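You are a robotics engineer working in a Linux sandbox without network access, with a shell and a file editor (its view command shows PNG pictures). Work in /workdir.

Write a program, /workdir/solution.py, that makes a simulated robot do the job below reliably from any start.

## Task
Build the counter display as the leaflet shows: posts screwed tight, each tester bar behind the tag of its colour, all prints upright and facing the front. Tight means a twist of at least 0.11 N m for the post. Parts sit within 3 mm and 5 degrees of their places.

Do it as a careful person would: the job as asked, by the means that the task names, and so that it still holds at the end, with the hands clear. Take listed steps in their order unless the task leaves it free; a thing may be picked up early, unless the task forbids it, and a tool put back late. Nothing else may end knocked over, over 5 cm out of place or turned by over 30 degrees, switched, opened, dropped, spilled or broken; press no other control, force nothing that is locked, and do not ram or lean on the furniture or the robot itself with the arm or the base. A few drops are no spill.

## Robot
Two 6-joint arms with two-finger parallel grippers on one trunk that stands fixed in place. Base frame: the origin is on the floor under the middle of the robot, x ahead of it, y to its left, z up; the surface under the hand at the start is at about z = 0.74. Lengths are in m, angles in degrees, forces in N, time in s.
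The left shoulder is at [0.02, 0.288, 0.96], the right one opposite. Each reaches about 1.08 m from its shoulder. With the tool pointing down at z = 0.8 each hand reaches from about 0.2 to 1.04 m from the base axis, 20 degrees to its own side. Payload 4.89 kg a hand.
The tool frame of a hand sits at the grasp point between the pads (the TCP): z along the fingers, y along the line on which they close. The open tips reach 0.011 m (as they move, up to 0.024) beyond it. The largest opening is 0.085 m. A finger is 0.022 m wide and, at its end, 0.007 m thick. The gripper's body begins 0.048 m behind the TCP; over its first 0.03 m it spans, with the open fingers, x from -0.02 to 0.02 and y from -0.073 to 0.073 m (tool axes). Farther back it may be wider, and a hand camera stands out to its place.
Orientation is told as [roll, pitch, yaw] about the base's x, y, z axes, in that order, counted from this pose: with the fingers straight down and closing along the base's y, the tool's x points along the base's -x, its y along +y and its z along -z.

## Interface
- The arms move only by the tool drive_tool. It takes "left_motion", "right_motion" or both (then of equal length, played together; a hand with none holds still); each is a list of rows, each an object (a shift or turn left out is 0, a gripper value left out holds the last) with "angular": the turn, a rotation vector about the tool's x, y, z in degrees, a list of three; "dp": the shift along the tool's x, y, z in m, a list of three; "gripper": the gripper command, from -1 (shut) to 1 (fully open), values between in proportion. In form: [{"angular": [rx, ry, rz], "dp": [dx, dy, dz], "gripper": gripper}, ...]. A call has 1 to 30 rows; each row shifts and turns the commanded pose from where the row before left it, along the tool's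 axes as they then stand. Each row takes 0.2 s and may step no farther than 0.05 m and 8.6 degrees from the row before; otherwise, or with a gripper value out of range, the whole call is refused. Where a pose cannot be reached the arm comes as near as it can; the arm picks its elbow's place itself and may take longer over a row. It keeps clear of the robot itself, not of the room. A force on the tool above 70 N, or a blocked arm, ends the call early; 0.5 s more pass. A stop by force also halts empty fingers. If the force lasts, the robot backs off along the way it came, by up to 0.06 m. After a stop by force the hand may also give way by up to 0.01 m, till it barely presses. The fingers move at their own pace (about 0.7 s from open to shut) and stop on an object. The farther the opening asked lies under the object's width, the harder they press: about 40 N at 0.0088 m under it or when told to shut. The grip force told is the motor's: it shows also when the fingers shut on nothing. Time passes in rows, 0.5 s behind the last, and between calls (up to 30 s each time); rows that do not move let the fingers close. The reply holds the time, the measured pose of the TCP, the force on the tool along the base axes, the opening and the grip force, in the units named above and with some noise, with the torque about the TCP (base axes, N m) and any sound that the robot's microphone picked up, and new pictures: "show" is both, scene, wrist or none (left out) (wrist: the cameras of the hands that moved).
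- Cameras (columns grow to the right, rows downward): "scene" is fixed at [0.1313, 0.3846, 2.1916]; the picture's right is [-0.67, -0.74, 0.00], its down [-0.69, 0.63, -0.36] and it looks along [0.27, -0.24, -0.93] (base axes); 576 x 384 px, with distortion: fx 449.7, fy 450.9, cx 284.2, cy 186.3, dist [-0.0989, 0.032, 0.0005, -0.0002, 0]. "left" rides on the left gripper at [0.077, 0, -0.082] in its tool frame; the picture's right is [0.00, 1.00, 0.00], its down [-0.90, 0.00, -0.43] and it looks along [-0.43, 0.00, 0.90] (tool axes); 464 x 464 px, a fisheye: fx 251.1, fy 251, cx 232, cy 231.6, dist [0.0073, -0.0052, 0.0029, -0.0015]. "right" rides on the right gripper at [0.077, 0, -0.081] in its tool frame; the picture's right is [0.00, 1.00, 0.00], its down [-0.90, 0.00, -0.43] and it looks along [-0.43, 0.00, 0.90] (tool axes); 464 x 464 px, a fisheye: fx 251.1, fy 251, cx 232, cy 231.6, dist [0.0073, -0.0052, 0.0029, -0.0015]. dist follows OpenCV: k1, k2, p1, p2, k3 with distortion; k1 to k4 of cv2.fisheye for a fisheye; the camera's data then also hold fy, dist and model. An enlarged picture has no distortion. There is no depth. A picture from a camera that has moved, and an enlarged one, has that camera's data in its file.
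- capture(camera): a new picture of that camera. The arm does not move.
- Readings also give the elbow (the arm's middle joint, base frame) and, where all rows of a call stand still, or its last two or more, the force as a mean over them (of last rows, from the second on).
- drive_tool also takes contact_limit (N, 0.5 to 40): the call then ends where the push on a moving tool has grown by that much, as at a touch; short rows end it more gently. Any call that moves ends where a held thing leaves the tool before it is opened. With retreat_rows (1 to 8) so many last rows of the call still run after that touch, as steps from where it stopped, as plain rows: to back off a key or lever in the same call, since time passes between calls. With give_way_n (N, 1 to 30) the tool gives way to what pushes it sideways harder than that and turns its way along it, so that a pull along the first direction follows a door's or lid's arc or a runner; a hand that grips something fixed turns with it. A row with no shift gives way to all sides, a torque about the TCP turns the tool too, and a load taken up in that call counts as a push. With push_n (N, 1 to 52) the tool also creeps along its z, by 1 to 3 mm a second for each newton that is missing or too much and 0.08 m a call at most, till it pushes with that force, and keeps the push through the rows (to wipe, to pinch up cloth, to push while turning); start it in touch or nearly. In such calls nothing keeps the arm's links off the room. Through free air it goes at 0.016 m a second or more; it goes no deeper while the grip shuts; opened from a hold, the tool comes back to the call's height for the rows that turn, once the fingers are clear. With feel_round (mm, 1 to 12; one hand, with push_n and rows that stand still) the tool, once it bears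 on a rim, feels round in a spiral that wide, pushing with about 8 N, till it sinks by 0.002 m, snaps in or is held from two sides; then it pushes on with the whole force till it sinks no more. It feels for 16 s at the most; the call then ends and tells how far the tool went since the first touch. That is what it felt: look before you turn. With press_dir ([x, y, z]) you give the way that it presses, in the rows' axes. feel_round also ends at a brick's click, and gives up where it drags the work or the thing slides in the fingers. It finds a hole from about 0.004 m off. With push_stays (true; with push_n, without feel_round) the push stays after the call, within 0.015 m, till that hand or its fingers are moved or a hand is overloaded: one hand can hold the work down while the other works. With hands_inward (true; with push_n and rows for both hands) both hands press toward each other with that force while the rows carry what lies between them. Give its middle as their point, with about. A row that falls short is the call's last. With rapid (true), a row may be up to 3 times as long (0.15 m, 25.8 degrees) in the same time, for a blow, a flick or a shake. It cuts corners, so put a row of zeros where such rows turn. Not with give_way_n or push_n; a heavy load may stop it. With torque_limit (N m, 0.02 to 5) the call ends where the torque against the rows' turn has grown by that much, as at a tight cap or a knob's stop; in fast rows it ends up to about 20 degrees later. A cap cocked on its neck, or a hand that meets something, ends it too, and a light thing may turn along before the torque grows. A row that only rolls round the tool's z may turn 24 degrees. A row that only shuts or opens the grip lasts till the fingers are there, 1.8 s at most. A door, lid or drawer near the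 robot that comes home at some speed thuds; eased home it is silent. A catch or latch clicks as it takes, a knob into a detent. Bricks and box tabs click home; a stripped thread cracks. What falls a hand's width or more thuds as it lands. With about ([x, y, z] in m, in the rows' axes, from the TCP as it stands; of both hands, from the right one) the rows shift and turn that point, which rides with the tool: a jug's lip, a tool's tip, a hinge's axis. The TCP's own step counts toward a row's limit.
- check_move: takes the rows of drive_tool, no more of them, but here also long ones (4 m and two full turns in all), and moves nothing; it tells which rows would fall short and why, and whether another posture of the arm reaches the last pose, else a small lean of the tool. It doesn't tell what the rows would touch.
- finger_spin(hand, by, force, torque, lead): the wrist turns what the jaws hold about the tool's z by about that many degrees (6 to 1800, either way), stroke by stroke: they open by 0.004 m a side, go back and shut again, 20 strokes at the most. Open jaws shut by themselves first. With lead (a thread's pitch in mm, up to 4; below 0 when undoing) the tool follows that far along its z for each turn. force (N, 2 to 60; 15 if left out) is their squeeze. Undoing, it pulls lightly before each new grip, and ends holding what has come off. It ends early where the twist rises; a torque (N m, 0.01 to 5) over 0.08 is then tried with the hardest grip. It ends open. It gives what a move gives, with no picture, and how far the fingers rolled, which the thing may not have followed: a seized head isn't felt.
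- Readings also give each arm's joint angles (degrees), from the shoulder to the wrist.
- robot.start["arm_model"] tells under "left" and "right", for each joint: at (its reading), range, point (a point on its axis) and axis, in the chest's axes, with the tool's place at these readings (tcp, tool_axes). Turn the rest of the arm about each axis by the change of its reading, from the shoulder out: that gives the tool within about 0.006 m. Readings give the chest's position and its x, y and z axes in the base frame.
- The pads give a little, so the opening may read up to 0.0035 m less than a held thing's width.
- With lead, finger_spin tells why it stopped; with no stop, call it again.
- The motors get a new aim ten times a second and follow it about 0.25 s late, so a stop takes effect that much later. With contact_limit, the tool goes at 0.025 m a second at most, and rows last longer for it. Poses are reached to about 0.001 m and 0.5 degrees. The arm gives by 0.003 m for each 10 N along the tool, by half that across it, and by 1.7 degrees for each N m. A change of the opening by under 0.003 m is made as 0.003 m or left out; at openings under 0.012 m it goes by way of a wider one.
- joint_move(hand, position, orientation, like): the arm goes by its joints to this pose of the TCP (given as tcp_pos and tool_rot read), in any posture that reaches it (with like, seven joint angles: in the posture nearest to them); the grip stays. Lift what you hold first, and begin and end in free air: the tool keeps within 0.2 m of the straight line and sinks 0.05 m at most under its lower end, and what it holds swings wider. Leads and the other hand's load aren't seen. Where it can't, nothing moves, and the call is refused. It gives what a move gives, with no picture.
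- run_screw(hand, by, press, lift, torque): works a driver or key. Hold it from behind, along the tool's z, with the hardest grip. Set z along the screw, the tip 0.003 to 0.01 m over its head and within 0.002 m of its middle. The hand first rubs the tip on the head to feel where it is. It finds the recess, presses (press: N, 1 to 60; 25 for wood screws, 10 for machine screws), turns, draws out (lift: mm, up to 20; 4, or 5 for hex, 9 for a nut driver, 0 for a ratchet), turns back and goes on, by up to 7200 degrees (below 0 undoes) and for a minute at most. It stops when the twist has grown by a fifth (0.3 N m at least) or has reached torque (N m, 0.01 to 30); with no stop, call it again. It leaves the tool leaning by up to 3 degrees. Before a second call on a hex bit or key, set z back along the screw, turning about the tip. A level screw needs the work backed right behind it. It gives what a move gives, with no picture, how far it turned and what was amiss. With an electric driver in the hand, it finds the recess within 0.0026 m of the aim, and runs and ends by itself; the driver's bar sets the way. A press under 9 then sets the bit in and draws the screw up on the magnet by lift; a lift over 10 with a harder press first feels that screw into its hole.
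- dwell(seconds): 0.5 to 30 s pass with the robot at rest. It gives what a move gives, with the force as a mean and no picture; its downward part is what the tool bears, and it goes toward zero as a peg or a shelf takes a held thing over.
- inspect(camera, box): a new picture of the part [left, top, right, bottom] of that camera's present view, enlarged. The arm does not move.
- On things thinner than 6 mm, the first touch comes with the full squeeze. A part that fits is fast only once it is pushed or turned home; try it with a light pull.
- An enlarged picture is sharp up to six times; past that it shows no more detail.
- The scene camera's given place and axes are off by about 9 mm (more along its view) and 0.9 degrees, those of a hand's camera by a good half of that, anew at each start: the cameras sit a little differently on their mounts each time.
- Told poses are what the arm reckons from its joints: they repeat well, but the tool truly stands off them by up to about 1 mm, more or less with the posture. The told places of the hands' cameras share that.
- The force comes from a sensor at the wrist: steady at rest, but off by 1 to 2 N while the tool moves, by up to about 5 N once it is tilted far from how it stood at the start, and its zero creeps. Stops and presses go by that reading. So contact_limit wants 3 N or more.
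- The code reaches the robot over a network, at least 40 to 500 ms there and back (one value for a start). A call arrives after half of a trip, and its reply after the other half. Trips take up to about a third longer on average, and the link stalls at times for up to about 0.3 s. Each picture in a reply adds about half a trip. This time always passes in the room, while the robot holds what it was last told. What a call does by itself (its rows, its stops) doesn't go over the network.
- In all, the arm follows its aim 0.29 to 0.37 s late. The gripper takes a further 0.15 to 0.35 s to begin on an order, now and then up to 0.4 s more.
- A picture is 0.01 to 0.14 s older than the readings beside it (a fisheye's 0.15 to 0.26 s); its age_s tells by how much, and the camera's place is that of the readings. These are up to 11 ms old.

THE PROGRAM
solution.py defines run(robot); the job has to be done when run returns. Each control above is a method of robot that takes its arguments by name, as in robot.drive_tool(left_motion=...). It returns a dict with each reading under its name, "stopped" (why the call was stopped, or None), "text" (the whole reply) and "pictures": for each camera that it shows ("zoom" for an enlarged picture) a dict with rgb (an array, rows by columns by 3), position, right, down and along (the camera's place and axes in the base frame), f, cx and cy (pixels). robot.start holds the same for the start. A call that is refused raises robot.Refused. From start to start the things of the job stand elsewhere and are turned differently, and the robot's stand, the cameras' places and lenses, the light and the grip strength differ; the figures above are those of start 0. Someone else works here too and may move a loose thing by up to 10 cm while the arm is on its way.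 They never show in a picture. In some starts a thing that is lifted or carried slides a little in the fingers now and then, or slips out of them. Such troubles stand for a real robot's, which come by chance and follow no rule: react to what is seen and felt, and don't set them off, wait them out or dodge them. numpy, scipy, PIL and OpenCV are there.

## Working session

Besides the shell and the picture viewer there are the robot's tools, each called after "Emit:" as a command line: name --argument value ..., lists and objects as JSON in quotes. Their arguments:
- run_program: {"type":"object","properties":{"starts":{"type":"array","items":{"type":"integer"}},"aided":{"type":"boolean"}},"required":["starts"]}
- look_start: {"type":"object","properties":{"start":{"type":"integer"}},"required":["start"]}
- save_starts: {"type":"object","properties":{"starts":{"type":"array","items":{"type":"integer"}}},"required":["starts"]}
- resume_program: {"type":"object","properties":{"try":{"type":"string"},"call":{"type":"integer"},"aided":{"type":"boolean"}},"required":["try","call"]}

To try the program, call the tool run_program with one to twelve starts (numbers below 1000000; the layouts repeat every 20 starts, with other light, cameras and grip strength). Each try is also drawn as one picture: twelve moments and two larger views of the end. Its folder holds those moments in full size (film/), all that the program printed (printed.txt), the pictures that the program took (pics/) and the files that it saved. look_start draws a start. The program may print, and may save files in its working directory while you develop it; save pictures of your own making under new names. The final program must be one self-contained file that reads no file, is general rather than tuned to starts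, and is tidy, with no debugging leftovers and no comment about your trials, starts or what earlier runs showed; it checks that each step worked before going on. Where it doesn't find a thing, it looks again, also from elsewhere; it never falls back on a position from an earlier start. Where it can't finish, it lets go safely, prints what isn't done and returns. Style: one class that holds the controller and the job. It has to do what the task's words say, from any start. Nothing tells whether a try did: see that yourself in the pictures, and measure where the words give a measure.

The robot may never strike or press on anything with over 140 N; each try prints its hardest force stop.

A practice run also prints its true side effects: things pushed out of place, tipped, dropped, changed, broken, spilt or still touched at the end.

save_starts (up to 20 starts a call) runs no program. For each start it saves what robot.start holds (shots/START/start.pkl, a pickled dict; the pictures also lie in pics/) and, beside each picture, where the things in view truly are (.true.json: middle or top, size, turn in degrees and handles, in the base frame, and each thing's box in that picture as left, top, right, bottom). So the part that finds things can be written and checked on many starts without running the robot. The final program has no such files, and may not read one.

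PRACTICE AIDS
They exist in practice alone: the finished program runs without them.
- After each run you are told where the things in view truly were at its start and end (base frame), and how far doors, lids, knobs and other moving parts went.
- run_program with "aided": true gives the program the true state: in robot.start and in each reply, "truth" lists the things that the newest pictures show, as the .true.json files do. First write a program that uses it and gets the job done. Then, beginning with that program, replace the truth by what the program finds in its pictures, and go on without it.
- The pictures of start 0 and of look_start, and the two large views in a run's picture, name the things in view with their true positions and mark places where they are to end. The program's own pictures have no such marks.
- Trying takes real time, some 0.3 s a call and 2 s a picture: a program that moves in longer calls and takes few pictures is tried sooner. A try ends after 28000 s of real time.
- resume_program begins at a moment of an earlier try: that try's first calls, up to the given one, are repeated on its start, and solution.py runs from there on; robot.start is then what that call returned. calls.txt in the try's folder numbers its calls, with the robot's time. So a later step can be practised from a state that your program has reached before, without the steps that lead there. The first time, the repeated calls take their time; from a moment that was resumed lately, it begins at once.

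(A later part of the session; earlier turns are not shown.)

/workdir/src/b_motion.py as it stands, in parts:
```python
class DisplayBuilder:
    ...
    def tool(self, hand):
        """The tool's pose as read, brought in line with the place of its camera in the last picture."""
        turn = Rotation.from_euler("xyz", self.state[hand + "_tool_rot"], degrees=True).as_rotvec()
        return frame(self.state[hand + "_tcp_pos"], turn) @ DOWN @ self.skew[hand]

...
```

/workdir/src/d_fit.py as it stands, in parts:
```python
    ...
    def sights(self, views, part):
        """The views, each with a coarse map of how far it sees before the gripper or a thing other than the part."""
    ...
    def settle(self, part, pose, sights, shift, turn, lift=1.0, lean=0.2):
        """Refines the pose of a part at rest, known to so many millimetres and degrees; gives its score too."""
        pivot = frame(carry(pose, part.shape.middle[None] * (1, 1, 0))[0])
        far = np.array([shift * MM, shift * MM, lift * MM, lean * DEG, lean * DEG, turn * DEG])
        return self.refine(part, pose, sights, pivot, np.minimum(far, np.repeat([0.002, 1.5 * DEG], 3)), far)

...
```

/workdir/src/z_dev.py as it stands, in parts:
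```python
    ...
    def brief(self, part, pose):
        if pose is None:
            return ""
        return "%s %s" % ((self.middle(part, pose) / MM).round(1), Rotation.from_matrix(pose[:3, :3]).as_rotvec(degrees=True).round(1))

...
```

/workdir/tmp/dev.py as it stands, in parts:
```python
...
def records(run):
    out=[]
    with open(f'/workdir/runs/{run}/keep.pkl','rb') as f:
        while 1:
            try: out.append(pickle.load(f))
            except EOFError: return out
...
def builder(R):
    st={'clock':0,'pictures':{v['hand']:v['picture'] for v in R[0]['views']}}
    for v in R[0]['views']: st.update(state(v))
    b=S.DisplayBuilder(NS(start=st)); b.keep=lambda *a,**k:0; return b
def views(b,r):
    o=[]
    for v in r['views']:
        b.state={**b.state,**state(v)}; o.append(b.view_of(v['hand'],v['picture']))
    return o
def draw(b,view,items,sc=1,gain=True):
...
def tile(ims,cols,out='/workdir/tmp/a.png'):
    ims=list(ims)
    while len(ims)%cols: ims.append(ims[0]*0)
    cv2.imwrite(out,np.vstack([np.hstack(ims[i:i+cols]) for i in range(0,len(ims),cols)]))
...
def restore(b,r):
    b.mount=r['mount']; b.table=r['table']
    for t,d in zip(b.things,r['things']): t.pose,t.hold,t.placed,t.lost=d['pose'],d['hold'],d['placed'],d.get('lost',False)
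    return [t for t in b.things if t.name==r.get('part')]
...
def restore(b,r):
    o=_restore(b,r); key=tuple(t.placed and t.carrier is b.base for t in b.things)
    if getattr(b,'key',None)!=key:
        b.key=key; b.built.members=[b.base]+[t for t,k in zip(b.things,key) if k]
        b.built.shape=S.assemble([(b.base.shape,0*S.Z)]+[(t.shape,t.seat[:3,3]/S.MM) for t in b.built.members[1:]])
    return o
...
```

```bash
cd /workdir/tmp; cat > t62.py <<'EOF'
from dev import *
ims=[]
for run,k in [('030_start121',0),('030_start121',1),('030_start133',1)]:
    R=records(run); b=builder(R); r=[r for r in R if r['name']=='calibrate'][k]; restore(b,r); V=views(b,r)
    print(run,b.base.pose[:3,3]*1000,[t for t in r['truth'] if t['name']=='display base'])
    for v,s in zip(V,b.sights(V,b.base)):
        pose,sc=b.settle(b.base,b.base.pose,[s],7,1,lift=6,lean=.5); print('  %.2f'%sc,b.brief(b.base,pose),v.tool[:3,2],v.faint)
        ims.append(cv2.resize(draw(b,v,[(b.base,pose)],2),(400,400),interpolation=cv2.INTER_AREA))
tile(ims,4)
EOF
python t62.py
```

```text
030_start121 [527.73 136.2  745.72] [{'name': 'display base', 'centre': [0.543, 0.13, 0.756], 'size': [0.31, 0.208, 0.032], 'yaw': -90.0, 'tilt': 0, 'foot_top_z': [0.74, 0.772]}]
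  0.21 [528.1 137.  758.4] [0.5 0.3 0.1] [ 0.  0. -1.] 0.02335467
  0.73 [538.1 131.6 752.1] [0.2 0.2 0.2] [-0.47  0.   -0.88] 0.030610997
  0.30 [525.9 138.8 762.9] [ 0.5 -0.7  0.7] [ 0.33 -0.33 -0.88] 0.039797425
  0.22 [529.3 138.6 761.7] [-0.4  0.3  0.2] [ 0.   -0.47 -0.88] 0.040206477
030_start121 [540.68 131.54 734.78] [{'name': 'display base', 'centre': [0.543, 0.13, 0.756], 'size': [0.31, 0.208, 0.032], 'yaw': -90.0, 'tilt': 0, 'foot_top_z': [0.74, 0.772]}]
  0.76 [542.3 133.2 750. ] [ 0.4 -0.2  0.2] [ 0.  0. -1.] 0.045891684
  0.70 [540.4 134.4 751.8] [0.3 0.1 0.4] [ 0.    0.47 -0.88] 0.027403282
  0.79 [540.7 128.1 751.1] [ 0.1  0.  -0. ] [ 0.   -0.47 -0.88] 0.040811226
  0.72 [541.3 131.8 750.3] [0.1 0.3 0.3] [ 0.26 -0.   -0.97] 0.02122095
  0.78 [539.8 131.3 750.1] [0.3 0.1 0.2] [-0.18 -0.18 -0.97] 0.04187011
030_start133 [694.05 -19.18 740.36] [{'name': 'display base', 'centre': [0.693, -0.02, 0.756], 'size': [0.31, 0.208, 0.032], 'yaw': -90.0, 'tilt': 0, 'foot_top_z': [0.74, 0.772]}]
  0.72 [689.5 -21.3 757. ] [-0.2 -0.3  0.6] [ 0.  0. -1.] 0.02415912
  0.71 [696.  -24.5 754.4] [ 0.2 -0.5  0.5] [-0.33  0.33 -0.89] 0.03350824
  0.74 [699.5 -19.1 759.4] [ 0.1 -0.1  0.7] [ 0.33 -0.34 -0.88] 0.04755294
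  0.75 [699.5 -22.8 757.7] [-0.3 -0.2  0.5] [ 0.18  0.19 -0.97] 0.050771657
```

View /workdir/tmp/a.png

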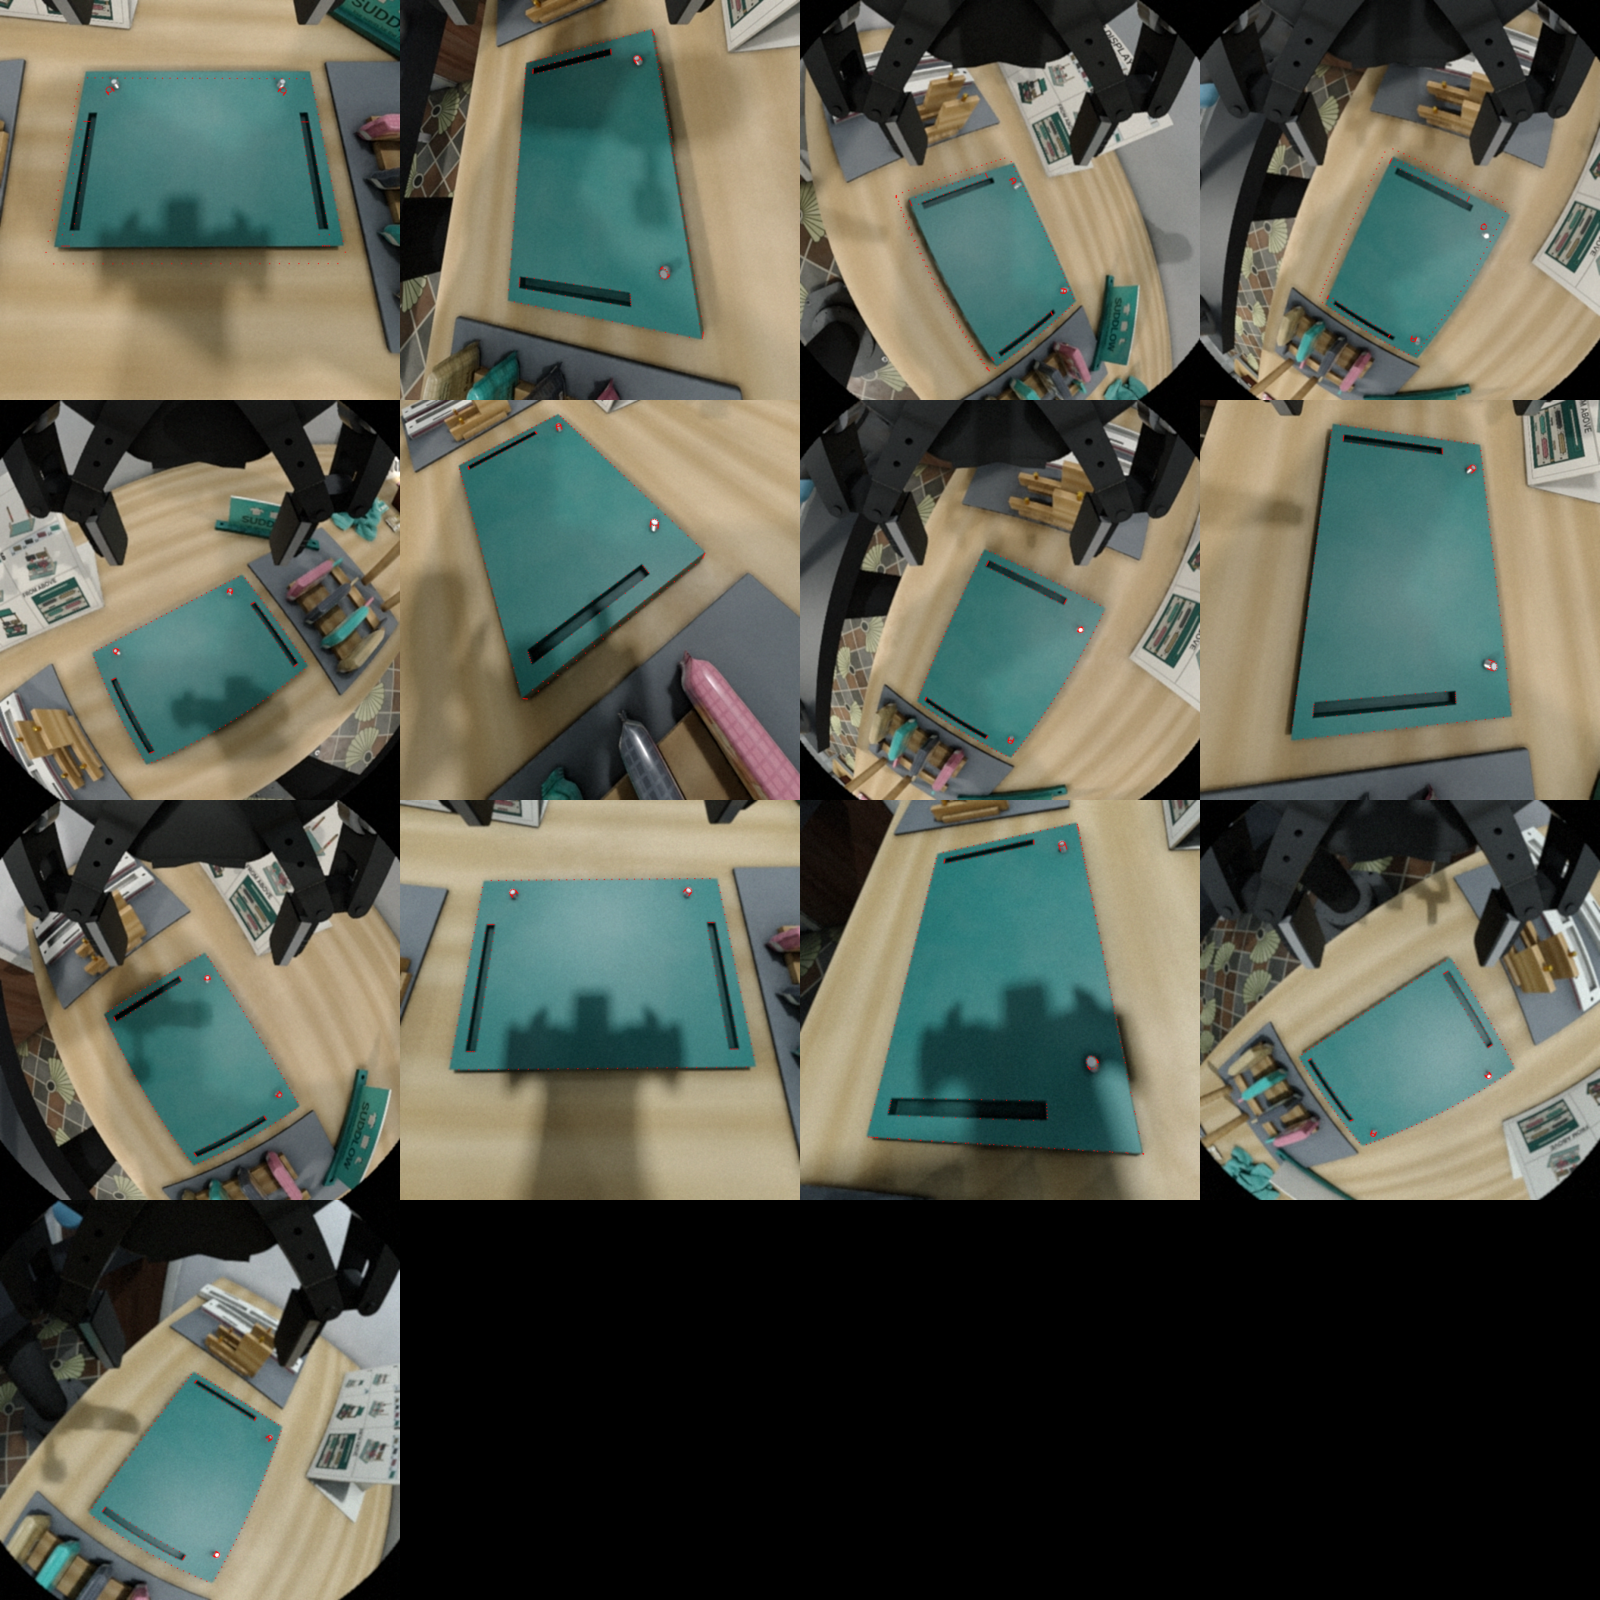

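```bash
cd /workdir; grep -A140 "== mint tag" runs/030_start127/log.txt | cut -c1-165 | grep -v "peck" | head -110
```

```text
1566 == mint tag
1590  plan mint tag right cost 0.3 width 0.006 along [0. -0. -1.] [0. 0. 39.]
1604  follow mint tag 0.11 [0.1 0.1 -0.1] [0. 0.2 -0.] | err [56. 4.8 2.4] y-90.0 t0
1625  unmoved 280 0.03
1635  trace mint tag 0.08 3339 [266.8 120.7 817.2] [27.5 51.3 -3.] | err [-176.2 496.7 54.2] y-90.0 t0
1676  trace mint tag 0.32 349 [583. -1.8 794.6] [-137.2 -3.9 -21.6] | err [84. 366.2 31.6] y-90.0 t0
1706  trace mint tag 0.06 107 [379.5 106.8 882.6] [-88.6 -7.2 7.] | err [-63.5 482.8 119.6] y-90.0 t0
1706  print mint tag [-0.26 -0.29 -0.3 -0.04]
1706  TROUBLE no hand can get at the mint tag
1754  unmoved 307 0.02
1778  trace mint tag 0.34 471 [571.6 -67.3 827.1] [-4.4 6.7 1.] | err [72.6 300.7 64.1] y-90.0 t0
1778  print mint tag [0.14 -0.3 -0.29 -0.58]
1778  plan mint tag left cost 12.6 ASIDE width 0.046 along [0.5 0. -0.87] [-11. 0. 23.]
1816  follow mint tag 0.10 [-0.4 -0.1 0.5] [0.8 0. -1.4] | err [72.3 300.5 64.7] y-90.0 t0
1841  unmoved 285 0.06
1852  trace mint tag 0.09 4297 [330.6 111.4 780.6] [-28.1 -39.1 57.5] | err [-112.4 487.4 17.6] y-90.0 t0
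1894  trace mint tag 0.09 507 [570.7 -63. 819.2] [4.4 5.4 -0.3] | err [71.7 305. 56.2] y-90.0 t0
1924  trace mint tag 0.04 42 [332.2 225. 771.5] [-18. 1.3 19.8] | err [-110.8 601. 8.5] y-90.0 t0
1958  search mint tag 0.00 
1958  search mint tag 0.00 
1958  search mint tag 0.00 
2003  search mint tag 0.00 
2003  search mint tag 0.00 
2003  search mint tag 0.00 
2058  search mint tag 0.00 
2058  search mint tag 0.00 
2058  search mint tag 0.00 
2112  search mint tag 0.27 [481.4 -223.6 764.5] [-0. 0. -60.6]
2135  closer mint tag 0.00 
2135  search mint tag 0.32 [788.3 -447.4 765.7] [0. -0. 166.6]
2167  closer mint tag 0.61 [764.4 -455.4 764.4] [-0. 0. 161.2]
2167  plan mint tag right cost 3.1 width 0.006 along [0. -0. -1.] [0. -18. 36.]
2184  follow mint tag 0.55 [-0.5 -4.7 1.5] [-0. 0.5 2.] | err [115.8 68.9 22.8] y-84.0 t90
2191  shut right 0.0 23.3 [0.2, -0.6, 0.2]
2195  TROUBLE the jaws didn't close on the mint tag
2215  unmoved 269 0.02
2240  trace mint tag 0.33 441 [572.3 -73.9 840.6] [179.3 -0.9 -6.] | err [73.3 294.1 77.6] y-90.0 t0
2240  print mint tag [-0.02 -0.3 -0.29 0.28]
2240  plan mint tag left cost 5.3 width 0.046 along [0.71 0. -0.71] [-15. 0. 37.]
2280  follow mint tag 0.05 [-0. 0.2 -0.5] [0.2 0.4 0.] | err [73.2 294.3 77.1] y-90.0 t0
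2305  unmoved 314 0.05
2329  trace mint tag 0.30 331 [571.3 -12.1 829.8] [4.4 3. 4.5] | err [72.3 355.9 66.8] y-90.0 t0
2360  trace mint tag 0.07 2014 [352.8 65. 869.] [-4.2 -58.3 82.2] | err [-90.2 441. 106.] y-90.0 t0
2392  trace mint tag 0.09 29 [350.6 219.5 768.7] [-37.5 32.6 1.] | err [-92.4 595.5 5.7] y-90.0 t0
2392  print mint tag [-0.05 -0.3 -0.3 -1.]
2392  DRAG mint tag right [-6. 14. 0.] [0.5 -0. -0.87]
2440  TROUBLE no hand could take the mint tag where it lay
2459  unmoved 317 0.05
2470  trace mint tag 0.06 3529 [275.3 -109.4 871.1] [-38.1 53.4 25.6] | err [-167.7 266.6 108.1] y-90.0 t0
2512  trace mint tag 0.27 353 [588. -18.2 779.9] [-3.6 129.5 -11.3] | err [89. 349.8 16.9] y-90.0 t0
2512  print mint tag [-0.24 -0.29 -0.06 -0.55]
2512  TROUBLE no hand can get at the mint tag
2560  unmoved 259 0.01
2591  trace mint tag 0.15 277 [581.5 -58.2 826.] [71. -47.1 -59.7] | err [82.5 309.8 63.] y-90.0 t0
2635  trace mint tag 0.05 1269 [292. 129.5 847.3] [-68.1 -14.1 58.5] | err [-151. 505.5 84.3] y-90.0 t0
2680  trace mint tag 0.31 103 [581.4 -94.2 823.2] [18.2 -11.6 -0.7] | err [82.4 273.8 60.2] y-90.0 t0
2680  print mint tag [-0.05 -0.3 -0.27 -0.29]
2680  TROUBLE no hand can get at the mint tag
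2730  unmoved 271 0.01
2755  trace mint tag 0.30 314 [570.1 -46.5 833.3] [-0.3 1.3 0.1] | err [71.1 321.5 70.3] y-90.0 t0
2805  trace mint tag 0.06 1827 [336.6 85.6 906.] [-0.1 5.4 63.6] | err [-106.4 461.6 143.] y-90.0 t0
2846  trace mint tag 0.05 60 [341.7 210.3 771.5] [35.9 -5.1 8.1] | err [-101.3 586.3 8.5] y-90.0 t0
2846  print mint tag [-0.08 -0.3 -0.3 -0.74]
2846  plan mint tag right cost 5.5 width 0.046 along [0.71 0. -0.71] [-15. 0. 37.]
2882  follow mint tag 0.03 [-0.6 -0.1 0.4] [0.3 0.5 -0.7] | err [70.4 321.4 70.7] y-90.0 t0
2901  unmoved 306 0.03
2911  trace mint tag 0.07 3767 [273.8 -12.5 868.6] [33.8 39.7 -13.1] | err [-169.2 363.5 105.6] y-90.0 t0
2950  trace mint tag 0.15 285 [567.8 -17.1 814.] [4.9 13.4 0.9] | err [68.8 350.9 51.] y-90.0 t0
2982  search mint tag 0.00 
2982  search mint tag 0.00 
2982  search mint tag 0.00 
3026  search mint tag 0.00 
3026  search mint tag 0.00 
3026  search mint tag 0.00 
3082  search mint tag 0.00 
3082  search mint tag 0.00 
3082  search mint tag 0.00 
3136  search mint tag 0.00 
3136  search mint tag 0.38 [826. -301.9 766.6] [-0. -0. 164.7]
3176  closer mint tag 0.30 [814. -270.4 764.7] [-0.2 0.2 165.]
3176  search mint tag 0.71 [647.7 -527.2 744.1] [5.2 -89.9 5.2]
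3211  closer mint tag 0.61 [649.1 -527.5 744.8] [5.1 -89.9 5.1]
3211  plan mint tag right cost 12.9 width 0.027 along [1. 0. 0.] [-22. -16. 14.]
3224  follow mint tag 0.76 [0.1 -0.7 -0.1] [-0.3 0.1 0.] | err [1.2 0.8 1.7] y-84.0 t90
3231  shut right 0.0272 30.2 [-0.8, -0.5, 0.1]
3233  hold mint tag 0.43 [2.3 -1. 0.4] [1.1 -0.1 -0.6] | err [1.7 0.1 1.] y-83.0 t89
3245  !stop right stopped in row 11 (right hand): the held thing left the tool [-0.037 0.084 0.051] [-0.188 -0.31 0.648] [0.4913, -0.1323, 1.0908] [-25.3, -14.3, 100
3245  TROUBLE the mint tag has left the fingers
```

```bash
cd /workdir; grep -h "search.*tag\|closer.*tag" runs/030_start123/log.txt runs/030_start134/log.txt | cut -c1-100; grep -A28 "== charcoal tag" runs/030_start134/log.txt | cut -c1-165
```

```text
 185  search mint tag 0.51 [611.6 -375.6 766.] [0. 0.2 0.8]
 185  search rose tag 0.54 [499.8 -376.4 764.3] [0. 0. 179.9]
 185  search charcoal tag 0.39 [527.4 -397.2 765.7] [-0.2 0.2 89.]
 216  closer charcoal tag 0.40 [527.3 -396.9 767.3] [-0. -0. -91.6]
 216  search charcoal tag 0.33 [585.1 -227.1 761.7] [-0. -0. -81.6]
 252  closer charcoal tag 0.32 [577.8 -227.3 763.] [0. -0. 69.5]
 252  search charcoal tag 0.43 [532.7 -217.8 743.7] [-69.5 68.9 69.6]
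 288  closer charcoal tag 0.24 [527. -218.1 745.3] [69.3 69.3 -69.1]
 288  search oat tag 0.51 [555.9 -375.6 765.2] [-0. 0. 179.5]
 280  search mint tag 0.60 [660.2 -226.8 763.8] [-0. -0. 0.3]
 280  search rose tag 0.66 [548. -226. 764.9] [-0. -0. 0.4]
 280  search charcoal tag 0.42 [575.9 -246.5 766.4] [-0. 0. -92.7]
 312  closer charcoal tag 0.41 [575.9 -246. 766.8] [-0. 0. -92.6]
 312  search charcoal tag 0.41 [575.8 -246.7 766.2] [0. 0. 87.]
 312  search charcoal tag 0.40 [578.4 -68.1 743.1] [69.5 -69.1 69.5]
 351  closer charcoal tag 0.39 [606.7 -95.6 746.6] [103.2 -38.6 103.4]
 351  search oat tag 0.64 [604.1 -226.3 764.2] [-0. 0.1 179.7]
1471  search charcoal tag 0.44 [492.1 -225.8 763.6] [-0. -0. -179.8]
1496  closer charcoal tag 0.55 [492.2 -225.8 765.] [-0.1 -0.1 0.6]
1378 == charcoal tag
1396  plan charcoal tag left cost 0.3 width 0.006 along [0. -0. -1.] [0. 0. 39.]
1413  follow charcoal tag 0.36 [-4.4 1.3 -1.5] [-0.1 0.1 2.7] | err [-33.5 -18.7 2.3] y-90.0 t0
1420  shut left 0.0 29.3 [-0.8, -0.3, 0.2]
1424  TROUBLE the jaws didn't close on the charcoal tag
1450  unmoved 344 0.0
1471  search charcoal tag 0.44 [492.1 -225.8 763.6] [-0. -0. -179.8]
1496  closer charcoal tag 0.55 [492.2 -225.8 765.] [-0.1 -0.1 0.6]
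1496  plan charcoal tag right cost 0.1 width 0.006 along [0. -0. -1.] [0. 0. 39.]
1510  follow charcoal tag 0.66 [-0.3 0.4 -1.6] [0. -0. -0.3] | err [-1.1 0.7 0.4] y-90.0 t0
1517  shut right 0.0061 37.0 [1.5, -0.8, -0.3]
1525  hold charcoal tag 0.49 [-0.3 0.4 1.3] [0.9 -0.1 -1.3] | err [-0.2 0.7 0.7] y-91.0 t1
1525  follow shelf 0.69 [-0.2 -0.1 0.6] [-0.1 -0. 0.9] | err [-0.4 -0.5 1.7] y-90.0 t0
1533  peck [0. 0.] [0.6 -0.4 8.9] [0.5, -0.1, 1.0]
1535  push [0.9 -0.1 -0.9] [-1.3, 0.3, 3.9]
1547  follow shelf 0.56 [0.6 0.4 -0.2] [-0.3 0.1 -0.2] | err [0.2 -0.1 1.5] y-90.0 t0
1547  seated charcoal tag 0.62 0.43 [-0.4 -0.3 14.4] [-0.7 -1.1 -1.1] | err [-0.7 1. 1.7] y-89.0 t0
1547  print charcoal tag [1.12 -0.2 -0.3 -0.3]
1547 == oat tag
1565  plan oat tag right cost 0.1 width 0.006 along [0. -0. -1.] [0. 0. 39.]
1579  follow oat tag 0.79 [0.1 0.4 0.9] [0.2 0.1 0.4] | err [-0.9 0.1 2.1] y-90.0 t0
1586  shut right 0.0061 36.4 [2.9, -0.4, 0.8]
1592  hold oat tag 0.53 [0.1 0.4 0.3] [0.2 0.2 -0.7] | err [0.1 0.6 1.4] y-90.0 t0
1592  follow shelf 0.69 [0. 0. 0.6] [-0.2 -0.1 -0.] | err [-0.4 -0.4 2.3] y-90.0 t0
1601  peck [0. 0.] [0.3 0. 9.2] [1.1, -0.8, -0.4]
1606  peck [-0.2 0.] [0.2 0. -0.5] [0.5, -0.5, 0.4]
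1616  follow shelf 0.65 [-0.2 0.7 -1.4] [-0.1 0.1 -0.1] | err [-0.5 0.2 0.9] y-90.0 t0
1616  seated oat tag 0.62 0.39 [0.2 -0.7 9.8] [0.3 -1.3 0.3] | err [-0.9 1.3 1.4] y-90.0 t0
1616  print oat tag [0.77 -0.2 -0.3 -0.3]
```

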